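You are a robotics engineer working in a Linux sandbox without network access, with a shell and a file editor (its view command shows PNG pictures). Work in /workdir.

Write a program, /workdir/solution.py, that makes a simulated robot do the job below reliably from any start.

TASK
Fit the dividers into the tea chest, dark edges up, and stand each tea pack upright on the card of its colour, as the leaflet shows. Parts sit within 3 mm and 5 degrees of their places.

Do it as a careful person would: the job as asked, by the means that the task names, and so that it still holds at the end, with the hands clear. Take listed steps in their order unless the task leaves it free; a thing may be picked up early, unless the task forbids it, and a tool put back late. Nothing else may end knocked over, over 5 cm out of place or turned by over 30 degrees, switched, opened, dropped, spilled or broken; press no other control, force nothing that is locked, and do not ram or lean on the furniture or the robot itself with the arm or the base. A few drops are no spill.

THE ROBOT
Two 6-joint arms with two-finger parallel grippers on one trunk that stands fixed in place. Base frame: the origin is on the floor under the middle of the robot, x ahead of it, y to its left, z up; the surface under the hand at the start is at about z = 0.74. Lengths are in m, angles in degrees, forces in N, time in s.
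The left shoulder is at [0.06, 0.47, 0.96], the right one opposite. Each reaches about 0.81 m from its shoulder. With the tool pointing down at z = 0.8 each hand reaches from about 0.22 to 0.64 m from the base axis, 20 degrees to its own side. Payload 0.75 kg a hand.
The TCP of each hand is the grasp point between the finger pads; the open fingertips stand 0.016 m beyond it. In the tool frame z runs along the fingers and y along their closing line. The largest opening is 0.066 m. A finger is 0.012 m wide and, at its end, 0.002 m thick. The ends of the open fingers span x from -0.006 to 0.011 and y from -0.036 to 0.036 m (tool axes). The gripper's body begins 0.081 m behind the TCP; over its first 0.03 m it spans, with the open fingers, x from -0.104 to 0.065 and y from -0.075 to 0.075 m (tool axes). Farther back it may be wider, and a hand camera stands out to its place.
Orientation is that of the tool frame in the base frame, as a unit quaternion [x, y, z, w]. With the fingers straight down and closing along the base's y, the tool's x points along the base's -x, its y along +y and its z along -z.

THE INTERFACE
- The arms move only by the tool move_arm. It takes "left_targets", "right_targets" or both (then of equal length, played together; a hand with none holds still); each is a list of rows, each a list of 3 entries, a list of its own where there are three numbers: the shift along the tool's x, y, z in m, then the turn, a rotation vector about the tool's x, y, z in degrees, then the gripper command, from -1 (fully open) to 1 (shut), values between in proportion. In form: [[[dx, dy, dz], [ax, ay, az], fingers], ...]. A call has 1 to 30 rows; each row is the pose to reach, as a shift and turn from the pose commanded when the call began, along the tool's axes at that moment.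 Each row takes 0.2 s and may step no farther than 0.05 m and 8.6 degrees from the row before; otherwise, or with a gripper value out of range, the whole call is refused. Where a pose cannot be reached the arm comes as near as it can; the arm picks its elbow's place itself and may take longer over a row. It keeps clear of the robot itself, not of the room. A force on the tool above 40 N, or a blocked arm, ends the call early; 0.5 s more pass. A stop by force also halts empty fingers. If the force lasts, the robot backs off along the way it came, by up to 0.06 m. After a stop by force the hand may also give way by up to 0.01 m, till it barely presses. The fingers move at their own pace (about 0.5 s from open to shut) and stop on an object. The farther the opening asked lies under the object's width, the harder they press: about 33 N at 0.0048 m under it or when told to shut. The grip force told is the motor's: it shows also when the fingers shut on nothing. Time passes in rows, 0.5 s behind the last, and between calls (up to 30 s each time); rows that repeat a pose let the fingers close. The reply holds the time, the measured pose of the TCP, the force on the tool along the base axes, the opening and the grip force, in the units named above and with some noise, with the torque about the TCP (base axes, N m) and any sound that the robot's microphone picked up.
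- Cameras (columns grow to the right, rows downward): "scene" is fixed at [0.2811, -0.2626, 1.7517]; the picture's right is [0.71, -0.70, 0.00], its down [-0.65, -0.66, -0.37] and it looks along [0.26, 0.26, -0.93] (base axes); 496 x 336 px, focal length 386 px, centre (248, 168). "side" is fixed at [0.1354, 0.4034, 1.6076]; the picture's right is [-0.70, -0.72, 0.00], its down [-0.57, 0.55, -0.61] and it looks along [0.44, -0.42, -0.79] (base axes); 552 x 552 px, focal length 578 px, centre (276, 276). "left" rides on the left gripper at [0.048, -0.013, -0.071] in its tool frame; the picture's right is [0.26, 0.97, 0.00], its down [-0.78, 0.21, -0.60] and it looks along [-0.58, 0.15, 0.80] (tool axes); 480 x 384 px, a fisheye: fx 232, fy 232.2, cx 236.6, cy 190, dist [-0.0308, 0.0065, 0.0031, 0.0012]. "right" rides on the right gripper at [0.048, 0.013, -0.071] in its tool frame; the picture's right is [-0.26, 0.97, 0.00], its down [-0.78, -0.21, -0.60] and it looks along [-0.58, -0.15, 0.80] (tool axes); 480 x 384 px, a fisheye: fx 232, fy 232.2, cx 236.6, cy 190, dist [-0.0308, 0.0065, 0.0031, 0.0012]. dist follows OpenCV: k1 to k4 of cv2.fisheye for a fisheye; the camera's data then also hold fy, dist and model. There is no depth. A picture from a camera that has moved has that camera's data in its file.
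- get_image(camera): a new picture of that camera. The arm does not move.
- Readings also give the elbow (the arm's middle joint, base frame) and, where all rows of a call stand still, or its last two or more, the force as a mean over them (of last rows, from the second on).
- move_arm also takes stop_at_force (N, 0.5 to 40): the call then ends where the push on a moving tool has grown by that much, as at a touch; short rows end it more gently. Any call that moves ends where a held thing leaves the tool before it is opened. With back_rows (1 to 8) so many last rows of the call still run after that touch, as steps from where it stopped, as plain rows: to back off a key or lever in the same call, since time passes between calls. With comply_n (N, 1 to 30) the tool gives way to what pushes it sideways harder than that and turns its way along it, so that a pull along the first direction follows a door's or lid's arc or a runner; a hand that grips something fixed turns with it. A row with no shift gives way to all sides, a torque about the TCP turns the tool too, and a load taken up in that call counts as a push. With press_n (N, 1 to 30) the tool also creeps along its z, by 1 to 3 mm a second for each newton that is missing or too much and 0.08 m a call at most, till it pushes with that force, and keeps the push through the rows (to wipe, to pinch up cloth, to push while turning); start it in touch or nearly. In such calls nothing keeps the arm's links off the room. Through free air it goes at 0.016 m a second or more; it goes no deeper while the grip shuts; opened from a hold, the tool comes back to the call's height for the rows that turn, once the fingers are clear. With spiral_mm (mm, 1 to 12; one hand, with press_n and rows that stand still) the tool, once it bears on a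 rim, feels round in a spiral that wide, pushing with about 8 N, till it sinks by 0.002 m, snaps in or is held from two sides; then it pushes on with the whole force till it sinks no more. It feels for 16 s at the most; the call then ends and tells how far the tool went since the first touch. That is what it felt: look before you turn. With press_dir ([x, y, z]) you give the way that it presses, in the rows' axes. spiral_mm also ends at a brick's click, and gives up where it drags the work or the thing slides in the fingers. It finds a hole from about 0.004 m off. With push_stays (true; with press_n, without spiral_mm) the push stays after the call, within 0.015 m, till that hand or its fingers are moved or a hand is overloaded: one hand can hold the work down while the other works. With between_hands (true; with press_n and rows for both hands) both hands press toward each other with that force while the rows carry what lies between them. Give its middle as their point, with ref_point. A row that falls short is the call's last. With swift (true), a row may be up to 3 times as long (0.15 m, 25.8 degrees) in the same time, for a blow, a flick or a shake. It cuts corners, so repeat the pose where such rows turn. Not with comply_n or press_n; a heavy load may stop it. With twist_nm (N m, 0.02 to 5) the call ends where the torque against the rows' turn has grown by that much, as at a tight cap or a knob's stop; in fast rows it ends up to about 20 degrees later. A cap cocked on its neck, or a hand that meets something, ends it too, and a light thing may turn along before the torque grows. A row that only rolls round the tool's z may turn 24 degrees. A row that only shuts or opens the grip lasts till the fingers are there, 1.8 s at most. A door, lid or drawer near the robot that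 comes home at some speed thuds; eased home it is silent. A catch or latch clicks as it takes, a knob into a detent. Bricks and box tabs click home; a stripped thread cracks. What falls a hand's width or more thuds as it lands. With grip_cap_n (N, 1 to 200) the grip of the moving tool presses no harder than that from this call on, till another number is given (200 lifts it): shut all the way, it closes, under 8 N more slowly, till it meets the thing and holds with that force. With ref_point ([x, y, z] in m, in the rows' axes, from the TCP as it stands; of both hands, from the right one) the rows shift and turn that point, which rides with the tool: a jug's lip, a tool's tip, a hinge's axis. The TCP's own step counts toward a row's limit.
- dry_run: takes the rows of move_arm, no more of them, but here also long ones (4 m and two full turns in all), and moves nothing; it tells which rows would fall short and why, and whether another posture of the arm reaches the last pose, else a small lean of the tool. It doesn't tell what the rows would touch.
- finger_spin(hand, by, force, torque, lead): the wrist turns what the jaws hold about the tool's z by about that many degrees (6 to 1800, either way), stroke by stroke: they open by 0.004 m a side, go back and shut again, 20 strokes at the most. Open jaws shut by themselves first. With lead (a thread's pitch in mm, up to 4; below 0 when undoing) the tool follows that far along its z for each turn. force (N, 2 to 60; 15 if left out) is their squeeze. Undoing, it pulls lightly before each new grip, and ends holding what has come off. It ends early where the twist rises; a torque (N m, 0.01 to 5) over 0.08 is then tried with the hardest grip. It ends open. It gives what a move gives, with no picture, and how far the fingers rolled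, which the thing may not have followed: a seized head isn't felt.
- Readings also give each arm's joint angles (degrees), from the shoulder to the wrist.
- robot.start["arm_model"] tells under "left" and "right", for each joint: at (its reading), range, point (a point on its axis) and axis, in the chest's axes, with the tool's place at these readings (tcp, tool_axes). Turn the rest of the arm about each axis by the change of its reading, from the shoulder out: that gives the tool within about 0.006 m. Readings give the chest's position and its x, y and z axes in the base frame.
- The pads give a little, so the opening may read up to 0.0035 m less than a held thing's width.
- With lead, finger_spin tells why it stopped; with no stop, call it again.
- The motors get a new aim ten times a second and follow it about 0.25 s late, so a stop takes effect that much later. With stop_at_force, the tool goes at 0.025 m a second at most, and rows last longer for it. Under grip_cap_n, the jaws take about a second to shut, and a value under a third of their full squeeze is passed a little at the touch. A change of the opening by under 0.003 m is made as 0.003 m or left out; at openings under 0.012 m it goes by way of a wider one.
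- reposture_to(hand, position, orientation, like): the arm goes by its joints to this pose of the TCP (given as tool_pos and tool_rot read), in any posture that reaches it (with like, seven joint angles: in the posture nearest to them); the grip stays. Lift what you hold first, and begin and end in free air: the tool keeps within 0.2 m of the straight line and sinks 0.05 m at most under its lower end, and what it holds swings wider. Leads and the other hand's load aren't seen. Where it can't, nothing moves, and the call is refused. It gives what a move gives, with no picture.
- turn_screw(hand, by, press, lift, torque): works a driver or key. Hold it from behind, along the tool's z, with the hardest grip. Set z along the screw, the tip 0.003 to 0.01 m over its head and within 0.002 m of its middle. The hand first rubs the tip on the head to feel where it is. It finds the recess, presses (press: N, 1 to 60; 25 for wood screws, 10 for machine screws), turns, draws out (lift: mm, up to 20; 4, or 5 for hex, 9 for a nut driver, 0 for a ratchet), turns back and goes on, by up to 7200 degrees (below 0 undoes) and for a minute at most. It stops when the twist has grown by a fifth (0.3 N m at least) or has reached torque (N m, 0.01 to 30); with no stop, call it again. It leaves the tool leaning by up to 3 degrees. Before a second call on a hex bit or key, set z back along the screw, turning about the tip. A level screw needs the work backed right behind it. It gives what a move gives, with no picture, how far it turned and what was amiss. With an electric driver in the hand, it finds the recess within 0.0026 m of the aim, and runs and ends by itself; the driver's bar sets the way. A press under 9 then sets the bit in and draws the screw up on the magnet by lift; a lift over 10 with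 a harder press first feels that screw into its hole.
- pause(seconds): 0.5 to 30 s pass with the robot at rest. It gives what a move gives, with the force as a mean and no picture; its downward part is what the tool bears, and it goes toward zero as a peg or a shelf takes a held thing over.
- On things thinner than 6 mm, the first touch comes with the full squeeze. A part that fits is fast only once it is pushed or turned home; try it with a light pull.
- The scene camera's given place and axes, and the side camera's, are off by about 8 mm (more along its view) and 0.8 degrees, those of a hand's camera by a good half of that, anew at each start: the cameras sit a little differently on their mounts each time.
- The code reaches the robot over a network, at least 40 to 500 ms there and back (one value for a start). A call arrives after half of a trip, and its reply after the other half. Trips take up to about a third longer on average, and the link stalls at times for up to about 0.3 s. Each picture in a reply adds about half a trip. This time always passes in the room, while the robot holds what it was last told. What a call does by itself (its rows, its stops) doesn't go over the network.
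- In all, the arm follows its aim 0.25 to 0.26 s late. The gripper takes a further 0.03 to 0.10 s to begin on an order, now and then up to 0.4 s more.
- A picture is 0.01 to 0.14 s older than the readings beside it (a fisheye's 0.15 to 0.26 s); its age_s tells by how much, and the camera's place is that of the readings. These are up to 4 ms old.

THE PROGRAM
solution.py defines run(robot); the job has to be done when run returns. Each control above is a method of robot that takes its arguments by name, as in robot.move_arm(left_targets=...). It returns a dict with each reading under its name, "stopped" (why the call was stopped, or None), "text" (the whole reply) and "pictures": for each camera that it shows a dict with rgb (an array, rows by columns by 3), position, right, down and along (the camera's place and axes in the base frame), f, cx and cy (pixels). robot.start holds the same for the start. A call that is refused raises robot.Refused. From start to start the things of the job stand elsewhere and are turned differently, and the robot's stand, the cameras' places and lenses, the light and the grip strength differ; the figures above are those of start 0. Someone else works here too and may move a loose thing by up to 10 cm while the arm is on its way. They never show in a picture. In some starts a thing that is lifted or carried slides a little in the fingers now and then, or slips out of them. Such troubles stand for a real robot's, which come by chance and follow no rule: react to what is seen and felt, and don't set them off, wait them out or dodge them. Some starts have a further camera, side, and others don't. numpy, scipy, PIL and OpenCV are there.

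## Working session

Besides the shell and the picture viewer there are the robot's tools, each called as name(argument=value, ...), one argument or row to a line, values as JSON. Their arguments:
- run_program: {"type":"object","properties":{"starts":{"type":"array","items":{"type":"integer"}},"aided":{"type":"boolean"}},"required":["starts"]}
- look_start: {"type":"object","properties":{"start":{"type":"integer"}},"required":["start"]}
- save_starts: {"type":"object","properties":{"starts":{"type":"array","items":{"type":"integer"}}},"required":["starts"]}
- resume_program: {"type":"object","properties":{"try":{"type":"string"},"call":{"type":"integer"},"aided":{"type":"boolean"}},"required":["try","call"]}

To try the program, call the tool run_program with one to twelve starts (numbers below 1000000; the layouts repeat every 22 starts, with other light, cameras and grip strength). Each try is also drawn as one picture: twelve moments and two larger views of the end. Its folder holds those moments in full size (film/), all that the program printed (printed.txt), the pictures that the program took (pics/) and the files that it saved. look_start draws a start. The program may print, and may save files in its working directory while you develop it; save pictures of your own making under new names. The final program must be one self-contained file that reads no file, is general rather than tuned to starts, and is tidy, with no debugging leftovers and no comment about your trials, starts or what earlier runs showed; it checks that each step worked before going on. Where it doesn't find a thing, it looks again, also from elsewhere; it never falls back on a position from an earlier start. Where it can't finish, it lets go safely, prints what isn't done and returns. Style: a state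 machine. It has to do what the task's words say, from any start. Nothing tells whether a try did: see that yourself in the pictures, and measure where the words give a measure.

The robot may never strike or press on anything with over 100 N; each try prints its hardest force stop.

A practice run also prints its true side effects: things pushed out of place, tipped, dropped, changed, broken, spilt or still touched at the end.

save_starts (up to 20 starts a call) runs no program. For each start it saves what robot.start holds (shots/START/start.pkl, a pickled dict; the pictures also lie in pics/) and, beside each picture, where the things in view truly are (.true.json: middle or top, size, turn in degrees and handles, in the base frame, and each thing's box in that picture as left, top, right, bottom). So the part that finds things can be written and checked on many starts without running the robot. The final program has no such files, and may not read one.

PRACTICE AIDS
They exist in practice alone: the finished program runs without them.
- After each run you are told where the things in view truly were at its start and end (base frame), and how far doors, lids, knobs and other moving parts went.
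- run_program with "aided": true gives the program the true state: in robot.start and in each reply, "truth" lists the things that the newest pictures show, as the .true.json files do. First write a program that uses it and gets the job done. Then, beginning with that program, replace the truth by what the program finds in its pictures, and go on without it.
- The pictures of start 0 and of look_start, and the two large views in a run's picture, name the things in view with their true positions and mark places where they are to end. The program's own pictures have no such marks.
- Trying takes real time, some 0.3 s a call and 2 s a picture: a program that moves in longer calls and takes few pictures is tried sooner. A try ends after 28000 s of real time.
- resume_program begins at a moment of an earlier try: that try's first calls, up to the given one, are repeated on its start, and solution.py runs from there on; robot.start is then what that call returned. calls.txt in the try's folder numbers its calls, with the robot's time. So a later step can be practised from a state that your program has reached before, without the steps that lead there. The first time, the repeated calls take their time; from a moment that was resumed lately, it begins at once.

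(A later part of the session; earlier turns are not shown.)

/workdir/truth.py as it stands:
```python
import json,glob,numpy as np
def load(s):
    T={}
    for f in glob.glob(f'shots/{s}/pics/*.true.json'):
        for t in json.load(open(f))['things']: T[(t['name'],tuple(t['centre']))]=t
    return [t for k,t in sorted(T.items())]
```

```bash
cd /workdir; ls runs/004_start1 runs/004_start1/pics | head -80; head -c 9000 runs/004_start1/printed.txt; head -20 runs/004_start1/calls.txt
```

```text
runs/004_start1:
calls.txt
film
film.png
log.pkl
pics
printed.txt
solution.py

runs/004_start1/pics:
000_left.json
000_left.png
000_right.json
000_right.png
000_scene.json
000_scene.png
000_side.json
000_side.png
003_left.json
003_left.png
006_left.json
006_left.png
008_left.json
008_left.png
010_left.json
010_left.png
013_left.json
013_left.png
015_left.json
015_left.png
017_left.json
017_left.png
020_left.json
020_left.png
022_left.json
022_left.png
026_left.json
026_left.png
028_left.json
028_left.png
030_left.json
030_left.png
033_left.json
033_left.png
035_left.json
035_left.png
038_left.json
038_left.png
040_left.json
040_left.png
043_left.json
043_left.png
045_left.json
045_left.png
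049_right.json
049_right.png
051_right.json
051_right.png
054_right.json
054_right.png
056_right.json
056_right.png
058_right.json
058_right.png
 right t 2.8 cmd [ 0.33 -0.45  1.  ] err mm [ 0.3  2.8 -2.1] deg [0.8  0.23 0.11] [1.8, 0.4, 0.7] None []
time: 2.8
left_tool_pos: [0.3844, 0.1619, 0.9664]
left_tool_rot: [0.002, 1.0, 0.006, -0.007]
left_ft_force: [1.9, -0.2, -0.4]
left_mean force: [0.94, -1.08, 0.31]
left_ft_torque: [0.04, 0.04, -0.02]
left_width: 0.0661
left_grip_force: 0.0
left_joint angles: [43.5, 19.6, 0.0, 81.3, 0.1, 80.2, 43.2]
left_elbow: [0.1741, 0.3619, 1.2231]
right_tool_pos: [0.3303, -0.4472, 0.9979]
right_tool_rot: [-0.001, 1.0, 0.007, -0.002]
right_ft_force: [1.8, 0.4, 0.7]
right_mean force: [1.48, 0.11, 0.15]
right_ft_torque: [-0.05, 0.02, 0.01]
right_width: 0.0661
right_grip_force: 0.0
right_joint angles: [4.2, -15.1, 0.0, 118.1, 0.9, 77.1, 3.9]
right_elbow: [0.0402, -0.472, 1.2651]
right joints allow a turn about the tool's z of: [170.0, -170.0]
chest position: [0.0, 0.0001, 0.9599]
chest axes: [[1.0, 0.0, 0.0], [0.0, 1.0, 0.0], [0.0, 0.0, 1.0]]
{'stopped': None, 'time': 2.8, 'left_tool_pos': [0.3844, 0.1619, 0.9664], 'left_tool_rot': [0.002, 1.0, 0.006, -0.007], 'left_ft_force': [1.9, -0.2, -0.4], 'left_mean force': [0.94, -1.08, 0.31], 'left_ft_torque': [0.04, 0.04, -0.02], 'left_width': 0.0661, 'left_grip_force': 0.0, 'left_joint angles': [43.5, 19.6, 0.0, 81.3, 0.1, 80.2, 43.2], 'left_elbow': [0.1741, 0.3619, 1.2231], 'right_tool_pos': [0.3303, -0.4472, 0.9979], 'right_tool_rot': [-0.001, 1.0, 0.007, -0.002], 'right_ft_force': [1.8, 0.4, 0.7], 'right_mean force': [1.48, 0.11, 0.15], 'right_ft_torque': [-0.05, 0.02, 0.01], 'right_width': 0.0661, 'right_grip_force': 0.0, 'right_joint angles': [4.2, -15.1, 0.0, 118.1, 0.9, 77.1, 3.9], 'right_elbow':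 [0.0402, -0.472, 1.2651], "right joints allow a turn about the tool's z of": [170.0, -170.0], 'chest position': [0.0, 0.0001, 0.9599], 'chest axes': [[1.0, 0.0, 0.0], [0.0, 1.0, 0.0], [0.0, 0.0, 1.0]]}
chest0 left t 4.8 cmd [0.523  0.0053 0.92  ] err mm [-49.3  59.8  21.5] deg [-0.35 -0.22  1.2 ] [-0.1, -0.3, 1.0] None []
taken
chest1 left t 6.4 cmd [0.503 0.006 0.87 ] err mm [-55.7  65.2  -0. ] deg [1.98 2.03 0.62] [0.8, -0.9, -1.5] None []
chest2 left t 8.0 cmd [0.503 0.006 0.835] err mm [-50.4  59.6  22. ] deg [0.   0.   0.62] [-0.4, 0.3, 0.0] None []
chest3 left t 9.2 cmd [0.543  0.0046 0.86  ] err mm [-77.6  62.4   1. ] deg [  0.18 -15.25   0.83] [-1.7, 0.6, 0.2] None []
chest4 left t 12.7 cmd [0.503 0.006 0.87 ] err mm [-79.1  63.6 -18.7] deg [  0.8  -14.89   1.34] [2.2, -3.4, -0.4] None []
chest5 left t 14.3 cmd [0.503 0.006 0.835] err mm [-71.9  59.6  -3.6] deg [ -0.36 -15.68   0.77] [-0.3, 0.5, 1.6] None []
chest6 left t 15.9 cmd [ 0.5016 -0.034   0.84  ] err mm [-72.1  63.1  -7.5] deg [ -0.03 -15.53   0.61] [-2.7, 3.7, -0.3] None []
chest7 left t 18.2 cmd [0.463  0.0074 0.84  ] err mm [-69.4  63.1 -28. ] deg [  0.75 -14.98   0.69] [1.5, -3.3, -1.0] None []
chest8 left t 20.6 cmd [0.3931 0.0098 0.83  ] err mm [-64.4  63.  -44.2] deg [  0.77 -15.19   0.72] [2.2, -2.9, -1.8] None []
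 left t 22.1 cmd [0.3931 0.0098 0.89  ] err mm [-78.8  62.6 -45.5] deg [  0.65 -15.41   1.18] [1.3, -2.1, -0.8] None []
div0 left t 25.1 cmd [0.5381 0.3001 0.896 ] err mm [-96.2  60.9  -9.9] deg [ -0.25 -14.13   0.96] [0.6, -1.2, -2.0] None []
div1 left t 26.7 cmd [0.5381 0.3001 0.836 ] err mm [-79.2  58.    0.8] deg [ -0.61 -14.94   0.49] [-2.1, 0.9, 1.5] None []
div2 left t 28.3 cmd [0.598 0.298 0.836] err mm [-81.6  58.7  16.8] deg [ -0.72 -15.05   0.84] [-1.9, 1.1, 0.6] None []
div3 left t 30.8 cmd [0.3881 0.3054 0.826 ] err mm [-65.9  58.4 -38.9] deg [ -0.38 -15.28   0.84] [2.0, -0.6, -1.1] None []
div4 left t 34.4 cmd [0.5381 0.3001 0.876 ] err mm [-90.8  59.6  -2. ] deg [ -0.67 -15.02   0.36] [-1.7, 1.1, 0.4] None []
div5 left t 36.1 cmd [0.628 0.297 0.846] err mm [-86.   59.8  22.6] deg [ -0.83 -14.86   0.85] [-3.5, 1.0, 0.8] None []
div6 left t 38.5 cmd [0.4481 0.3033 0.836 ] err mm [-71.4  60.  -25.6] deg [ -0.59 -14.95   0.85] [0.9, -0.6, -1.2] None []
div7 left t 42.1 cmd [0.4481 0.3033 0.836 ] err mm [-72.3  58.1 -26. ] deg [ -0.72 -15.16   1.18] [1.5, -1.5, -1.9] None []
div8 left t 45.6 cmd [0.4481 0.3033 0.836 ] err mm [-73.1  58.6 -25.8] deg [ -0.59 -15.11   1.18] [1.1, -0.6, -1.3] None []
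 left t 49.2 cmd [0.35 0.4  0.95] err mm [-99.4  56.2 -54.2] deg [ -1.15 -15.76   0.58] [1.1, 0.5, 0.5] None []
pack0 right t 51.8 cmd [ 0.539 -0.29   0.976] err mm [-1.3 -0.6 -1.3] deg [0.47 0.79 0.17] [-3.9, -1.5, -1.6] None []
pack1 right t 53.6 cmd [ 0.539 -0.29   0.906] err mm [1.3 0.2 3.8] deg [ 0.8  -0.13  0.05] [0.9, 1.2, 1.4] None []
pack2 right t 55.1 cmd [ 0.539 -0.29   0.861] err mm [2.  0.7 3.8] deg [ 0.8  -0.13  0.05] [-0.5, -0.5, 0.9] None []
pack3 right t 57.1 cmd [ 0.4419 -0.2066  0.861 ] err mm [-0.6  1.1 -7. ] deg [-0.1   0.92  0.4 ] [3.0, 2.2, -1.0] None []
pack4 right t 59.1 cmd [ 5.491e-01 -2.000e-04  8.760e-01] err mm [-41.1 -80.3  -6.1] deg [0.01 0.46 0.28] [-0.8, -1.4, 0.5] None []
step0_1 right t 60.3 cmd [ 5.501e-01 -2.000e-04  8.760e-01] err mm [-41.6 -79.8  -4.9] deg [0.12 0.34 0.28] [-1.2, -1.8, 0.8] None []
step0_2 right t 61.3 cmd [ 5.511e-01 -2.000e-04  8.760e-01] err mm [-42.4 -79.6  -5.4] deg [0.24 0.34 0.28] [-2.6, -1.6, 0.8] None []
step0_3 right t 62.3 cmd [ 5.521e-01 -2.000e-04  8.760e-01] err mm [-43.4 -79.6  -5.4] deg [0.24 0.34 0.28] [-1.4, -1.7, -0.6] None []
step0_4 right t 63.3 cmd [ 5.531e-01 -2.000e-04  8.760e-01] err mm [-44.1 -79.4  -6.1] deg [0.24 0.34 0.28] [-0.5, -1.6, 0.7] None []
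step0_5 right t 64.3 cmd [ 5.541e-01 -2.000e-04  8.760e-01] err mm [-45.1 -79.4  -6.1] deg [0.24 0.34 0.28] [-1.0, -1.1, 0.1] None []
step0_6 right t 65.3 cmd [ 5.551e-01 -2.000e-04  8.760e-01] err mm [-46.1 -79.4  -6.1] deg [0.24 0.34 0.28] [-0.5, -0.9, 0.3] None []
step0_7 right t 66.3 cmd [ 5.561e-01 -2.000e-04  8.760e-01] err mm [-47.2 -79.5  -6.1] deg [0.24 0.34 0.28] [-0.5, -0.5, 0.2] None []
step0_8 right t 67.1 cmd [ 5.571e-01 -2.000e-04  8.760e-01] err mm [-48.2 -79.5  -6.1] deg [0.24 0.34 0.28] [-0.7, -1.0, 0.6] None []
step0_7 right t 68.1 cmd [ 5.561e-01 -2.000e-04  8.760e-01] err mm [-49.4 -81.3 -21.1] deg [-0.66  1.39  0.17] [3.6, 3.0, -0.2] None []
step0_6 right t 69.1 cmd [ 5.551e-01 -2.000e-04  8.760e-01] err mm [-48.6 -81.5 -20.5] deg [-0.55  1.27  0.17] [3.8, 3.9, -0.7] None []
step0_5 right t 70.1 cmd [ 5.541e-01 -2.000e-04  8.760e-01] err mm [-48.8 -82.3 -20.1] deg [-0.55  1.27  0.17] [4.7, 3.5, 0.9] None []
step0_4 right t 71.2 cmd [ 5.531e-01 -2.000e-04  8.760e-01] err mm [-48.2 -82.8 -21. ] deg [-0.67  1.27  0.17] [4.5, 4.1, -1.0] None []
step0_3 right t 72.2 cmd [ 5.521e-01 -2.000e-04  8.760e-01] err mm [-47.7 -83.2 -20.9] deg [-0.67  1.27  0.17] [4.9, 4.4, -0.3] None []
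step0_2 right t 73.2 cmd [ 5.511e-01 -2.000e-04  8.760e-01] err mm [-47.  -83.4 -20.6] deg [-0.55  1.27  0.17] [3.9, 4.0, -0.2] None []
step0_1 right t 74.2 cmd [ 5.501e-01 -2.000e-04  8.760e-01] err mm [-46.6 -84.  -20.4] deg [-0.67  1.27  0.17] [4.1, 3.8, 0.1] None []
step0_0 right t 75.2 cmd [ 5.491e-01 -2.000e-04  8.760e-01] err mm [-46.9 -84.4 -20.1] deg [-0.67  1.27  0.05] [4.4, 4.4, 0.0] None []
step1_1 right t 76.2 cmd [5.491e-01 8.000e-04 8.760e-01] err mm [-46.9 -85.4 -20.1] deg [-0.67  1.27  0.05] [2.7, 1.4, -0.7] None []
step1_2 right t 77.2 cmd [0.5491 0.0018 0.876 ] err mm [-46.9 -85.2 -16. ] deg [-0.44  1.04  0.05] [-0.8, -2.5, -0.5] None []
step1_3 right t 78.2 cmd [0.5491 0.0028 0.876 ] err mm [-46.  -84.1  -9.7] deg [0.01 0.46 0.17] [-3.0, -3.1, -1.2] None []
step1_4 right t 79.2 cmd [0.5491 0.0038 0.876 ] err mm [-45.9 -84.   -6.4] deg [0.12 0.23 0.17] [-3.7, -3.5, -0.6] None []
step1_5 right t 80.2 cmd [0.5491 0.0048 0.876 ] err mm [-46.  -84.   -5.6] deg [0.12 0.23 0.17] [-3.2, -3.2, -0.6] None []
step1_6 right t 81.2 cmd [0.5491 0.0058 0.876 ] err mm [-45.6 -83.9  -6.3] deg [0.12 0.23 0.17] [-2.9, -2.8, 0.8] None []
step1_7 right t 82.2 cmd [0.5491 0.0068 0.876 ] err mm [-45.4 -83.6  -5.6] deg [0.23 0.23 0.17] [-2.7, -3.1, 0.6] None []
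step1_8 right t 83.2 cmd [0.5491 0.0078 0.876 ] err mm [-45.6 -84.   -5.8] deg [0.23 0.23 0.17] [-3.1, -2.5, -0.8] None []
step1_7 right t 84.3 cmd [0.5491 0.0068 0.876 ] err mm [-46.6 -83.6 -14.1] deg [-0.22  0.81  0.17] [2.0, 2.2, 0.6] None []
step1_6 right t 85.3 cmd [0.5491 0.0058 0.876 ] err mm [-47.4 -83.3 -17.7] deg [-0.44  1.04  0.05] [3.3, 2.8, -0.9] None []
step1_5 right t 86.3 cmd [0.5491 0.0048 0.876 ] err mm [-47.4 -82.3 -18.6] deg [-0.55  1.16  0.05] [4.4, 2.8, -0.7] None []
step1_4 right t 87.3 cmd [0.5491 0.0038 0.876 ] err mm [-48.4 -82.4 -20.5] deg [-0.67  1.16  0.05] [4.3, 4.0, 0.1] None []
step1_3 right t 88.3 cmd [0.5491 0.0028 0.876 ] err mm [-48.8 -81.7 -20.2] deg [-0.67  1.16  0.05] [4.0, 3.5, -0.6] None []
step1_2 right t 89.3 cmd [0.5491 0.0018 0.876 ] err mm [-49.2 -80.9 -20.4] deg [-0.67  1.16  0.05] [4.6, 4.4, -0.7] None []
step1_1 right t 90.3 cmd [5.491e-01 8.000e-04 8.760e-01] err mm [-50.1 -80.9 -19.9] deg [-0.67  1.16  0.05] [3.9, 3.9, -0.6] None []
step1_0 right t 91.3 cmd [ 5.491e-01 -2.000e-04  8.760e-01 2.8 s move_arm
2 4.8 s move_arm
3 4.9 s get_image
4 6.4 s move_arm
5 6.5 s get_image
6 8.0 s move_arm
7 8.1 s get_image
8 9.2 s move_arm
9 9.3 s get_image
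10 12.7 s move_arm
11 12.8 s get_image
12 14.3 s move_arm
13 14.4 s get_image
14 15.9 s move_arm
15 16.0 s get_image
16 18.2 s move_arm
17 18.3 s get_image
18 20.6 s move_arm
19 20.7 s get_image
20 22.1 s move_arm
```

View /workdir/runs/004_start1/film.png

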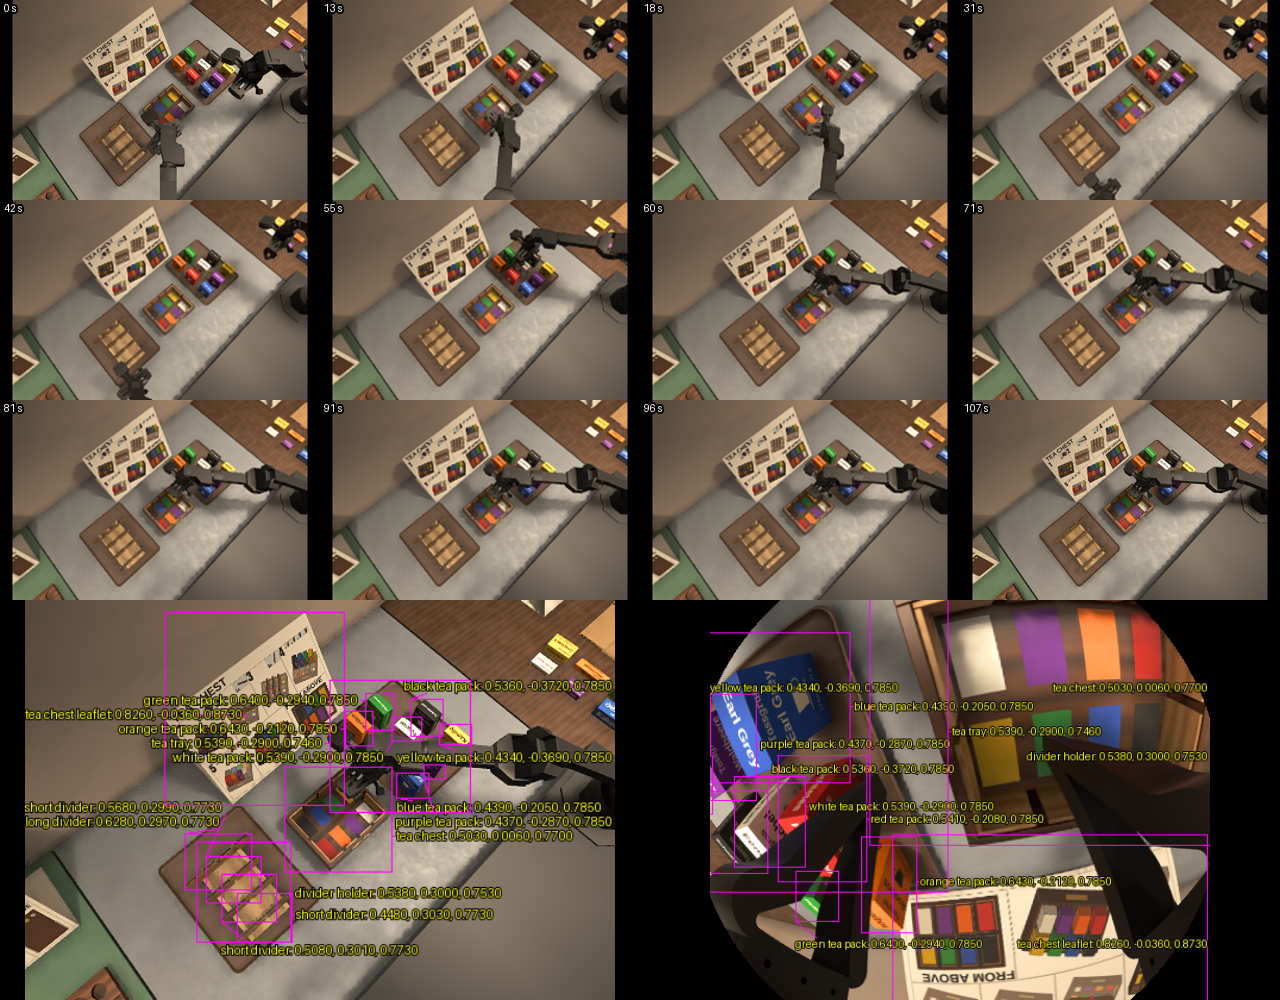

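```bash
cd /workdir; cat > mont.py <<'E'
import cv2,sys,numpy as np,glob,os
def mont(files,out,cols=3,scale=1.0,gamma=1.0):
    ims=[]
    for f in files:
        im=cv2.imread(f) if isinstance(f,str) else f
        if gamma!=1: im=(255*(im/255.)**gamma).astype(np.uint8)
        im=cv2.resize(im,None,fx=scale,fy=scale,interpolation=cv2.INTER_CUBIC)
        if isinstance(f,str): cv2.putText(im,os.path.basename(f)[:-4],(3,16),0,0.55,(0,255,255),1)
        ims.append(im)
    H=max(i.shape[0] for i in ims); W=max(i.shape[1] for i in ims)
    ims=[cv2.copyMakeBorder(i,0,H-i.shape[0],0,W-i.shape[1],cv2.BORDER_CONSTANT) for i in ims]
    while len(ims)%cols: ims.append(ims[0]*0)
    cv2.imwrite(out,np.vstack([np.hstack(ims[i:i+cols]) for i in range(0,len(ims),cols)]))
if __name__=='__main__':
    mont(sys.argv[4:],sys.argv[1],int(sys.argv[2]),float(sys.argv[3]))
E
P=runs/004_start1/pics; python3 mont.py v/m0.png 3 1 $P/00[368]_left.png $P/01*_left.png $P/02[02]_left.png;  python3 mont.py v/m1.png 3 1 $P/02[68]_left.png $P/0[34]*_left.png $P/05[148]_right.png
```

```text
(no output)
```

View /workdir/v/m0.png

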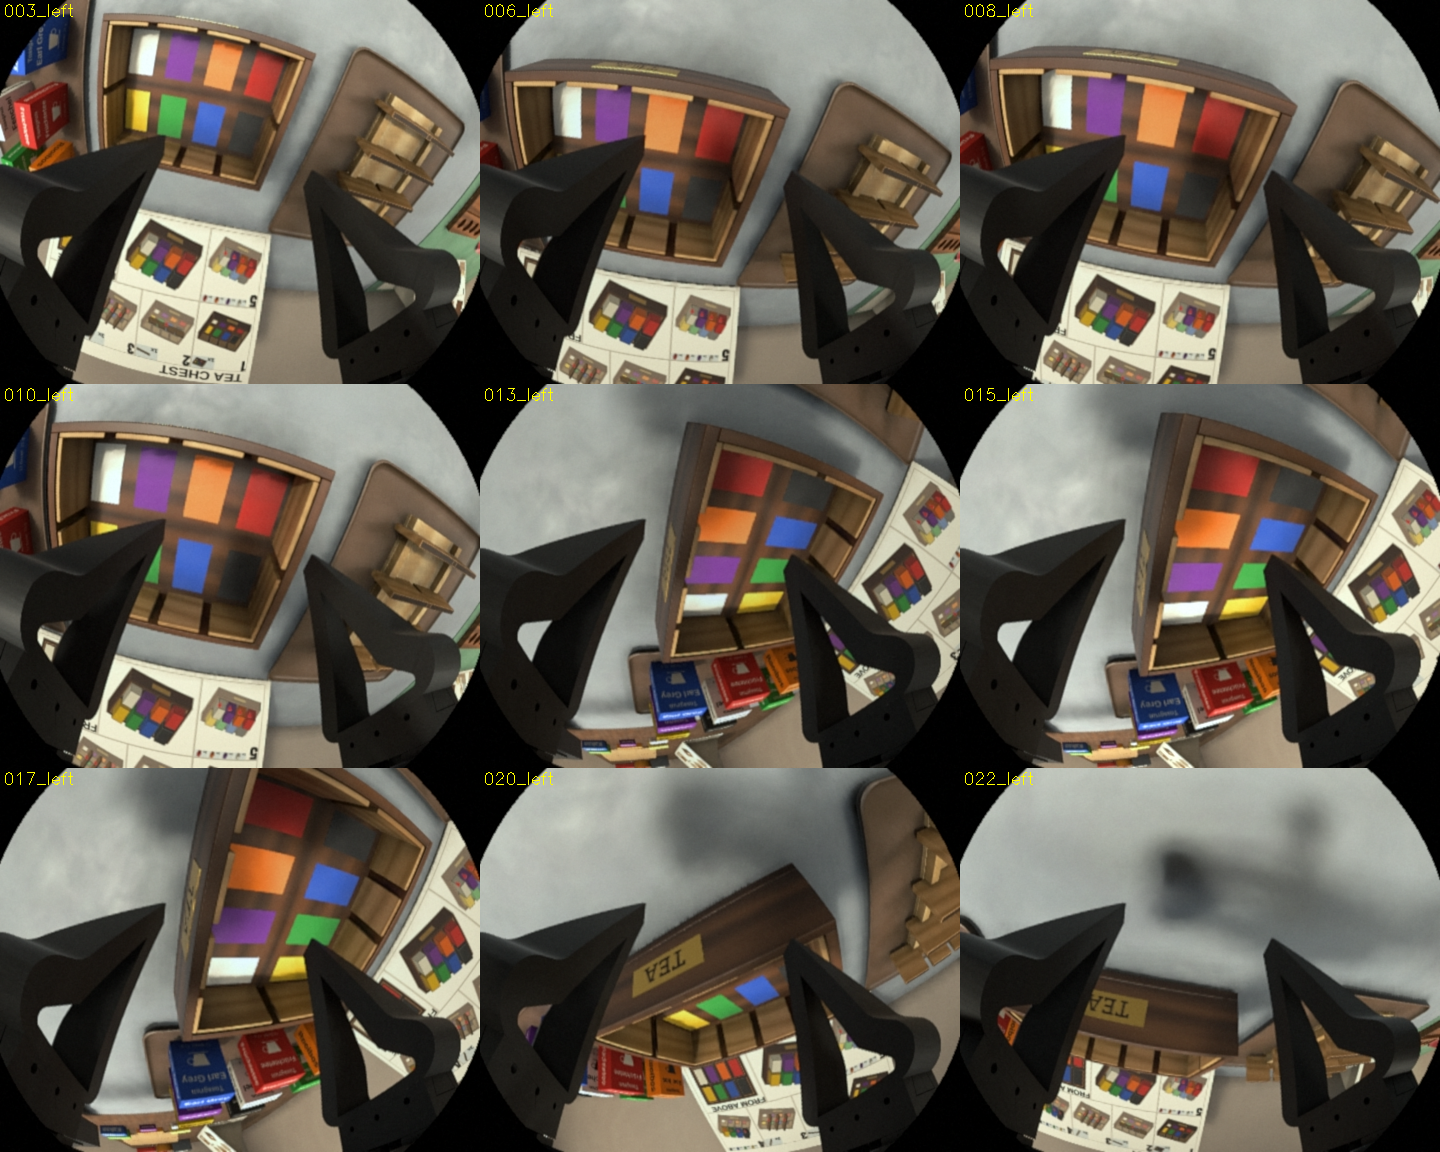

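View /workdir/v/m1.png

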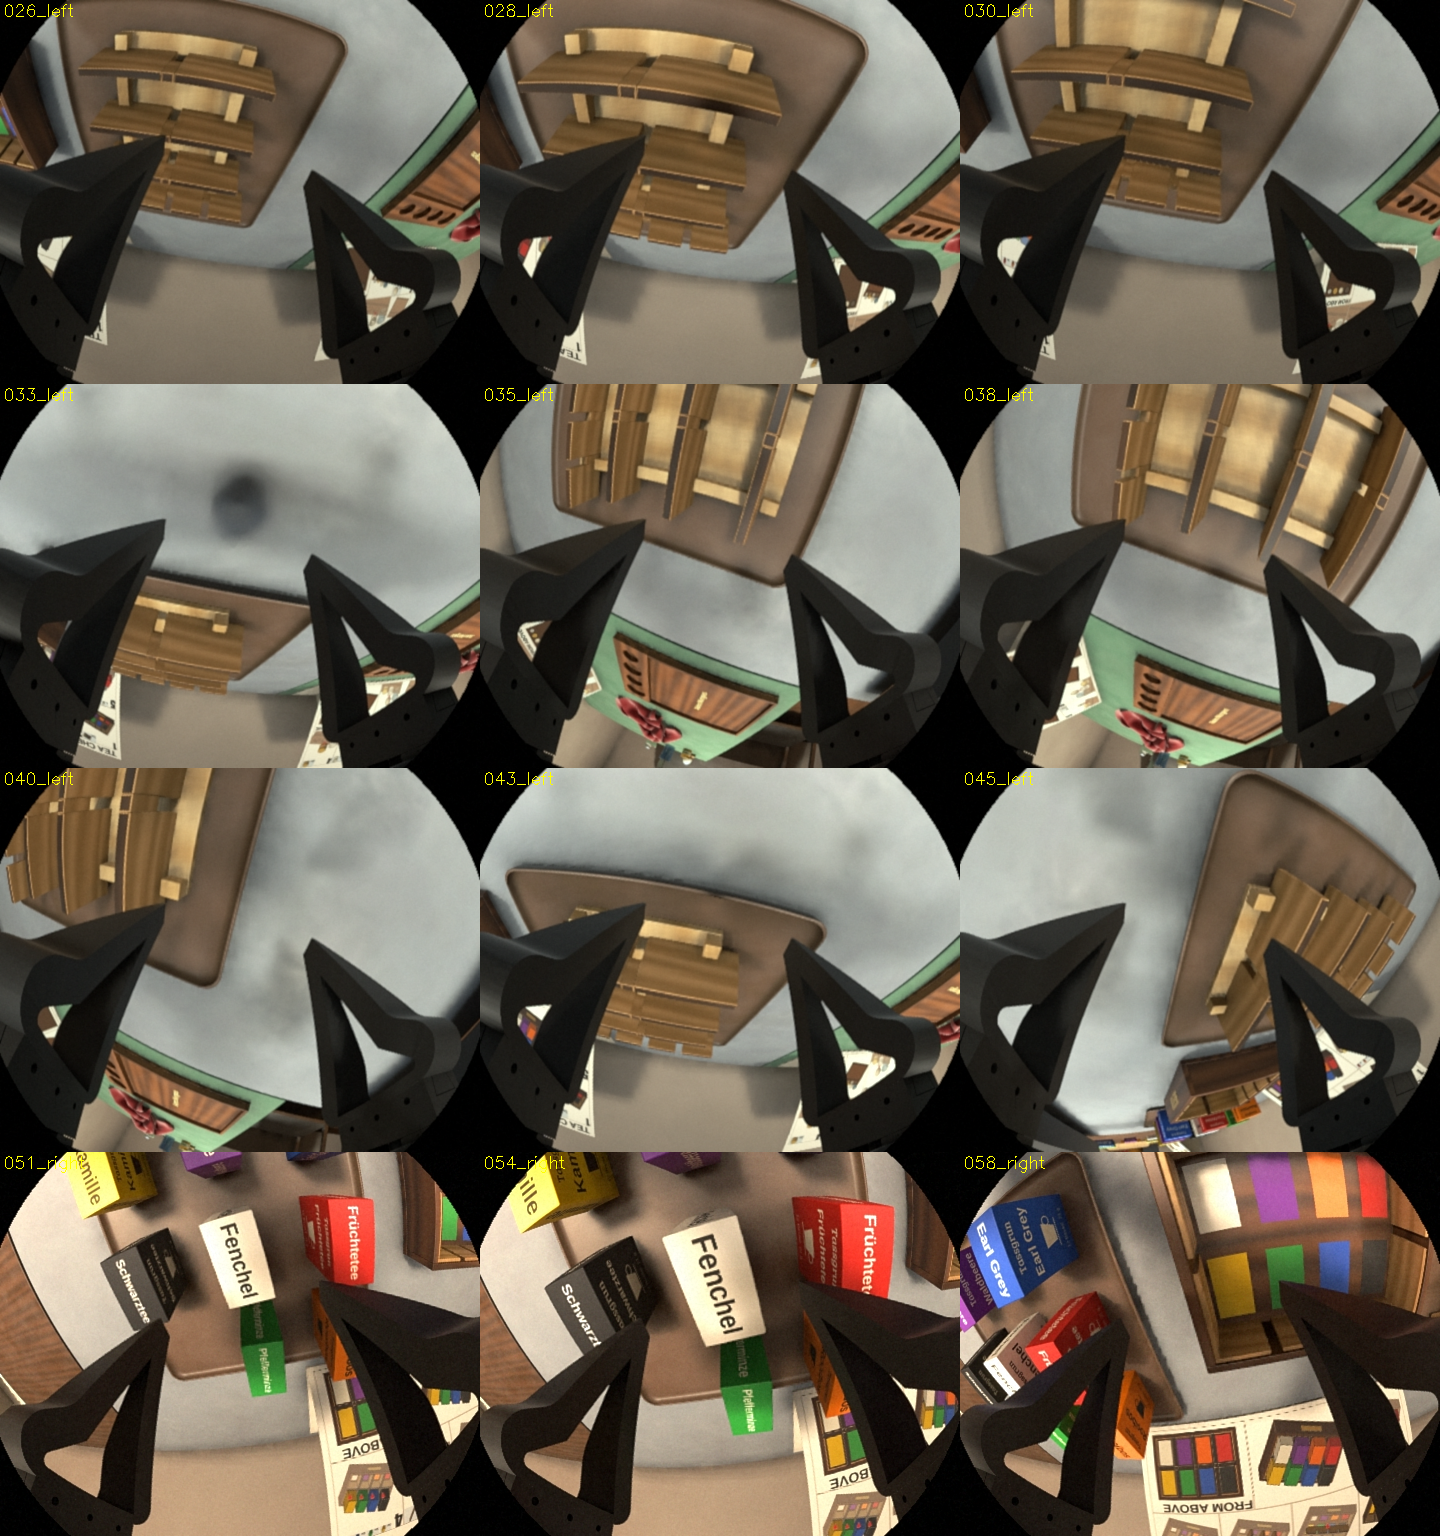

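```bash
cd /workdir; cat > reach.py <<'E'
from truth import *
import re
SH={'L':np.array([0.06,0.47,0.96]),'R':np.array([0.06,-0.47,0.96])}
def need(arm,p,u,lim=0.588,lift=0.06):
    # u: horizontal unit along which the wrist may be shifted (either way)
    best=None
    for th in sorted(range(-80,81,1),key=abs):
        w=p+0.2*(np.sin(np.radians(th))*u+np.cos(np.radians(th))*np.array([0,0,1]))
        d=max(np.linalg.norm(w-SH[arm]),np.linalg.norm(w+[0,0,lift]-SH[arm]))
        if d<lim: return f'{th:4d}'
        if best is None or d<best: best=d
    return f'x{int(best*1000)}'
CH={3:(0.51,-0.03,-77),14:(0.545,-0.085,-81)}
for s in range(22):
    T=load(s); D={t['name']:t for t in T}
    if 'tea chest' in D: c=np.array(D['tea chest']['centre']); ya=D['tea chest']['yaw']
    else: c=np.array([*CH[s][:2],0]); ya=CH[s][2]
    a=np.radians(ya+90); ex=np.array([np.cos(a),np.sin(a),0]); ey=np.array([-np.sin(a),np.cos(a),0])
    c[2]=0
    out=f'{s:2d} '
    l=D['long divider']; b=np.radians(l['yaw']+90); hy=np.array([-np.sin(b),np.cos(b),0])
    out+='longpick '+need('L',np.array([*l['centre'][:2],0.785]),hy,lift=0.03)+' put '+need('L',c+[0,0,0.785]+0.0235*ey,ey)+need('R',c+[0,0,0.785]-0.0235*ey,-ey)
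    out+=' | spick '+''.join(need('L',np.array([*t['centre'][:2],0.785]),hy,lift=0.03) for t in T if t['name']=='short divider')
    out+=' sput L'+''.join(need('L',c+[0,0,0.785]+k*0.047*ey,-ex) for k in(1,0,-1))+' R'+''.join(need('R',c+[0,0,0.785]+k*0.047*ey,-ex) for k in(1,0,-1))
    out+=' | back L'+''.join(need('L',c+[0,0,0.818]+k*0.047*ey+0.038*ex,-ex) for k in(1.5,.5,-.5))+' R'+''.join(need('R',c+[0,0,0.818]+k*0.047*ey+0.038*ex,-ex) for k in(.5,-.5,-1.5))
    out+=' | front L'+''.join(need('L',c+[0,0,0.818]+k*0.047*ey-0.038*ex,-ex) for k in(1.5,.5,-.5))+' R'+''.join(need('R',c+[0,0,0.818]+k*0.047*ey-0.038*ex,-ex) for k in(1.5,.5,-.5,-1.5))
    out+=' | pick '
    for n in('green','orange','red','white'):
        t=D[n+' tea pack']; b=np.radians(t['yaw']+90); out+=need('R',np.array([*t['centre'][:2],0.818]),-np.array([np.cos(b),np.sin(b),0]))
    print(out)
E
python3 reach.py
```

```text
 0 longpick    0 put   25  25 | spick    0   0   0 sput L  23  54x627 R  39  24  13 | back L  26  49x615 R  44  31  20 | front L   5  26x589 R  38  21   9   0 | pick   26  32   3   3
 1 longpick   11 put   19  21 | spick    0   0   0 sput L  11  25  47 Rx597  33  15 | back L  18  31  49 Rx588  36  20 | front L   0   9  25 Rx600  36  15   0 | pick   10  20   0   0
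 2 longpick x630 put   61   0 | spick    0   0   7 sput L  34  60x622 R  21   2   0 | back L  41  62x618 R  24   7   0 | front L  18  33  55 R  26   3   0   0 | pick    0   0   0   0
 3 longpick    0 put   24  23 | spick    0   0   0 sput L  32x612x657 R  27  17   8 | back L  31x596x640 R  34  25  17 | front L  10  44x623 R  24  13   3   0 | pick   34  38   8   5
 4 longpick    0 put   24  33 | spick    0   0   0 sput L  24x588x632 R  40  26  15 | back L  27  51x619 R  47  33  24 | front L   6  28x595 R  38  23  12   2 | pick   32  37   7   2
 5 longpick x610 put   39   6 | spick    0   0   0 sput L  26  43x606 R  36  15   0 | back L  32  48x601 R  38  19   5 | front L  11  25  43 R  42  17   0   0 | pick    0   8   0   0
 6 longpick x606 put   39   7 | spick    0   0   0 sput L  27  46x610 R  37  16   1 | back L  33  50x605 R  39  21   7 | front L  11  26  46 R  42  17   0   0 | pick    1  10   0   0
 7 longpick x658 put   33  30 | spick    0   0x598 sput L  14  23  36 Rx652x608  34 | back L  23  31  43 Rx638x595  35 | front L   1  10  20 Rx661x615  41  14 | pick    5  20   0   0
 8 longpick    2 put   16  18 | spick    0   0   0 sput L   8  22  42 Rx594  30  12 | back L  15  28  45 R  61  34  18 | front L   0   6  22 Rx598  33  12   0 | pick    7  17   0   0
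 9 longpick   17 put   19  25 | spick    0   0   0 sput L  10  23  42 Rx611  41  20 | back L  18  29  46 Rx601  43  24 | front L   0   8  23 Rx615  45  21   3 | pick   11  22   0   0
10 longpick    6 put   24  37 | spick    0   0   0 sput L  17  35x597 Rx599  40  24 | back L  23  38x589 Rx594  45  30 | front L   2  17  37 Rx596  39  22   9 | pick   26  35   5   0
11 longpick    0 put   10  31 | spick    0   0   0 sput L   4  19  40 Rx602  39  22 | back L  10  24  42 Rx596  43  28 | front L   0   3  20 Rx602  40  21   6 | pick   18  29   0   0
12 longpick   23 put   27  10 | spick    0   0   0 sput L  19  35x596 R  41  19   4 | back L  25  40x589 R  43  24  10 | front L   4  18  36 R  47  21   3   0 | pick    4  13   0   0
13 longpick   16 put   31  28 | spick    0   0   0 sput L  22  40x603 Rx592  34  18 | back L  28  44x596 R  68  39  25 | front L   7  21  41 Rx591  35  17   3 | pick   19  28   0   0
14 longpick    1 put   57  18 | spick    0   0   0 sput Lx620x664x709 R  22  13   5 | back Lx608x651x695 R  30  21  15 | front L  53x627x672 R  18   8   0   0 | pick   31  34   4  -3
15 longpick    9 put   28  14 | spick    0   0   0 sput L  19  35x594 R  50  24   8 | back L  25  40x588 R  49  28  14 | front L   4  18  36 R  55  26   7   0 | pick    6  16   0   0
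16 longpick   17 put   39   0 | spick    0   0   0 sput L  35x598x640 R  20   6   0 | back L  39x590x631 R  25  12   1 | front L  17  37x599 R  21   4   0   0 | pick    5  11   0   0
17 longpick x680 put x592  22 | spick    0   0x621 sput L  19  27  38 Rx648x602  25 | back L  28  36  46 Rx631  62  26 | front L   6  14  23 Rx659x613  35   5 | pick    0   7   0   0
18 longpick    6 put   44   0 | spick    0   0   0 sput L  42x611x653 R  20   6   0 | back L  45x602x643 R  25  13   3 | front L  22  45x612 R  20   4   0   0 | pick    8  14   0   0
19 longpick x618 put   44  16 | spick    0   0   0 sput L  28  45x607 R  55  26  10 | back L  34  50x603 R  52  30  16 | front L  13  26  44 R  62  28   9   0 | pick    8  18   0   0
20 longpick x608 put   39  12 | spick    0   0   0 sput L  24  40x598 R  52  23   6 | back L  31  46x595 R  49  27  12 | front L  10  22  39 R  63  26   6   0 | pick    2  12   0   0
21 longpick x653 put   37  29 | spick    0   0x593 sput L  16  26  39 Rx648x604  32 | back L  25  34  46 Rx635x592  34 | front L   3  12  22 Rx656x611  39  13 | pick    5  20   0   0
```

```bash
cd /workdir; python3 -c "
import cv2
from mont import mont
P='runs/004_start1/pics/'
a=cv2.imread(P+'010_left.png')[20:280,40:350]
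mont([a],'v/a.png',1,5,0.7)
a=cv2.imread(P+'058_right.png')[0:230,190:480]
mont([a],'v/b.png',1,5,0.7)
"
```

```text
(no output)
```

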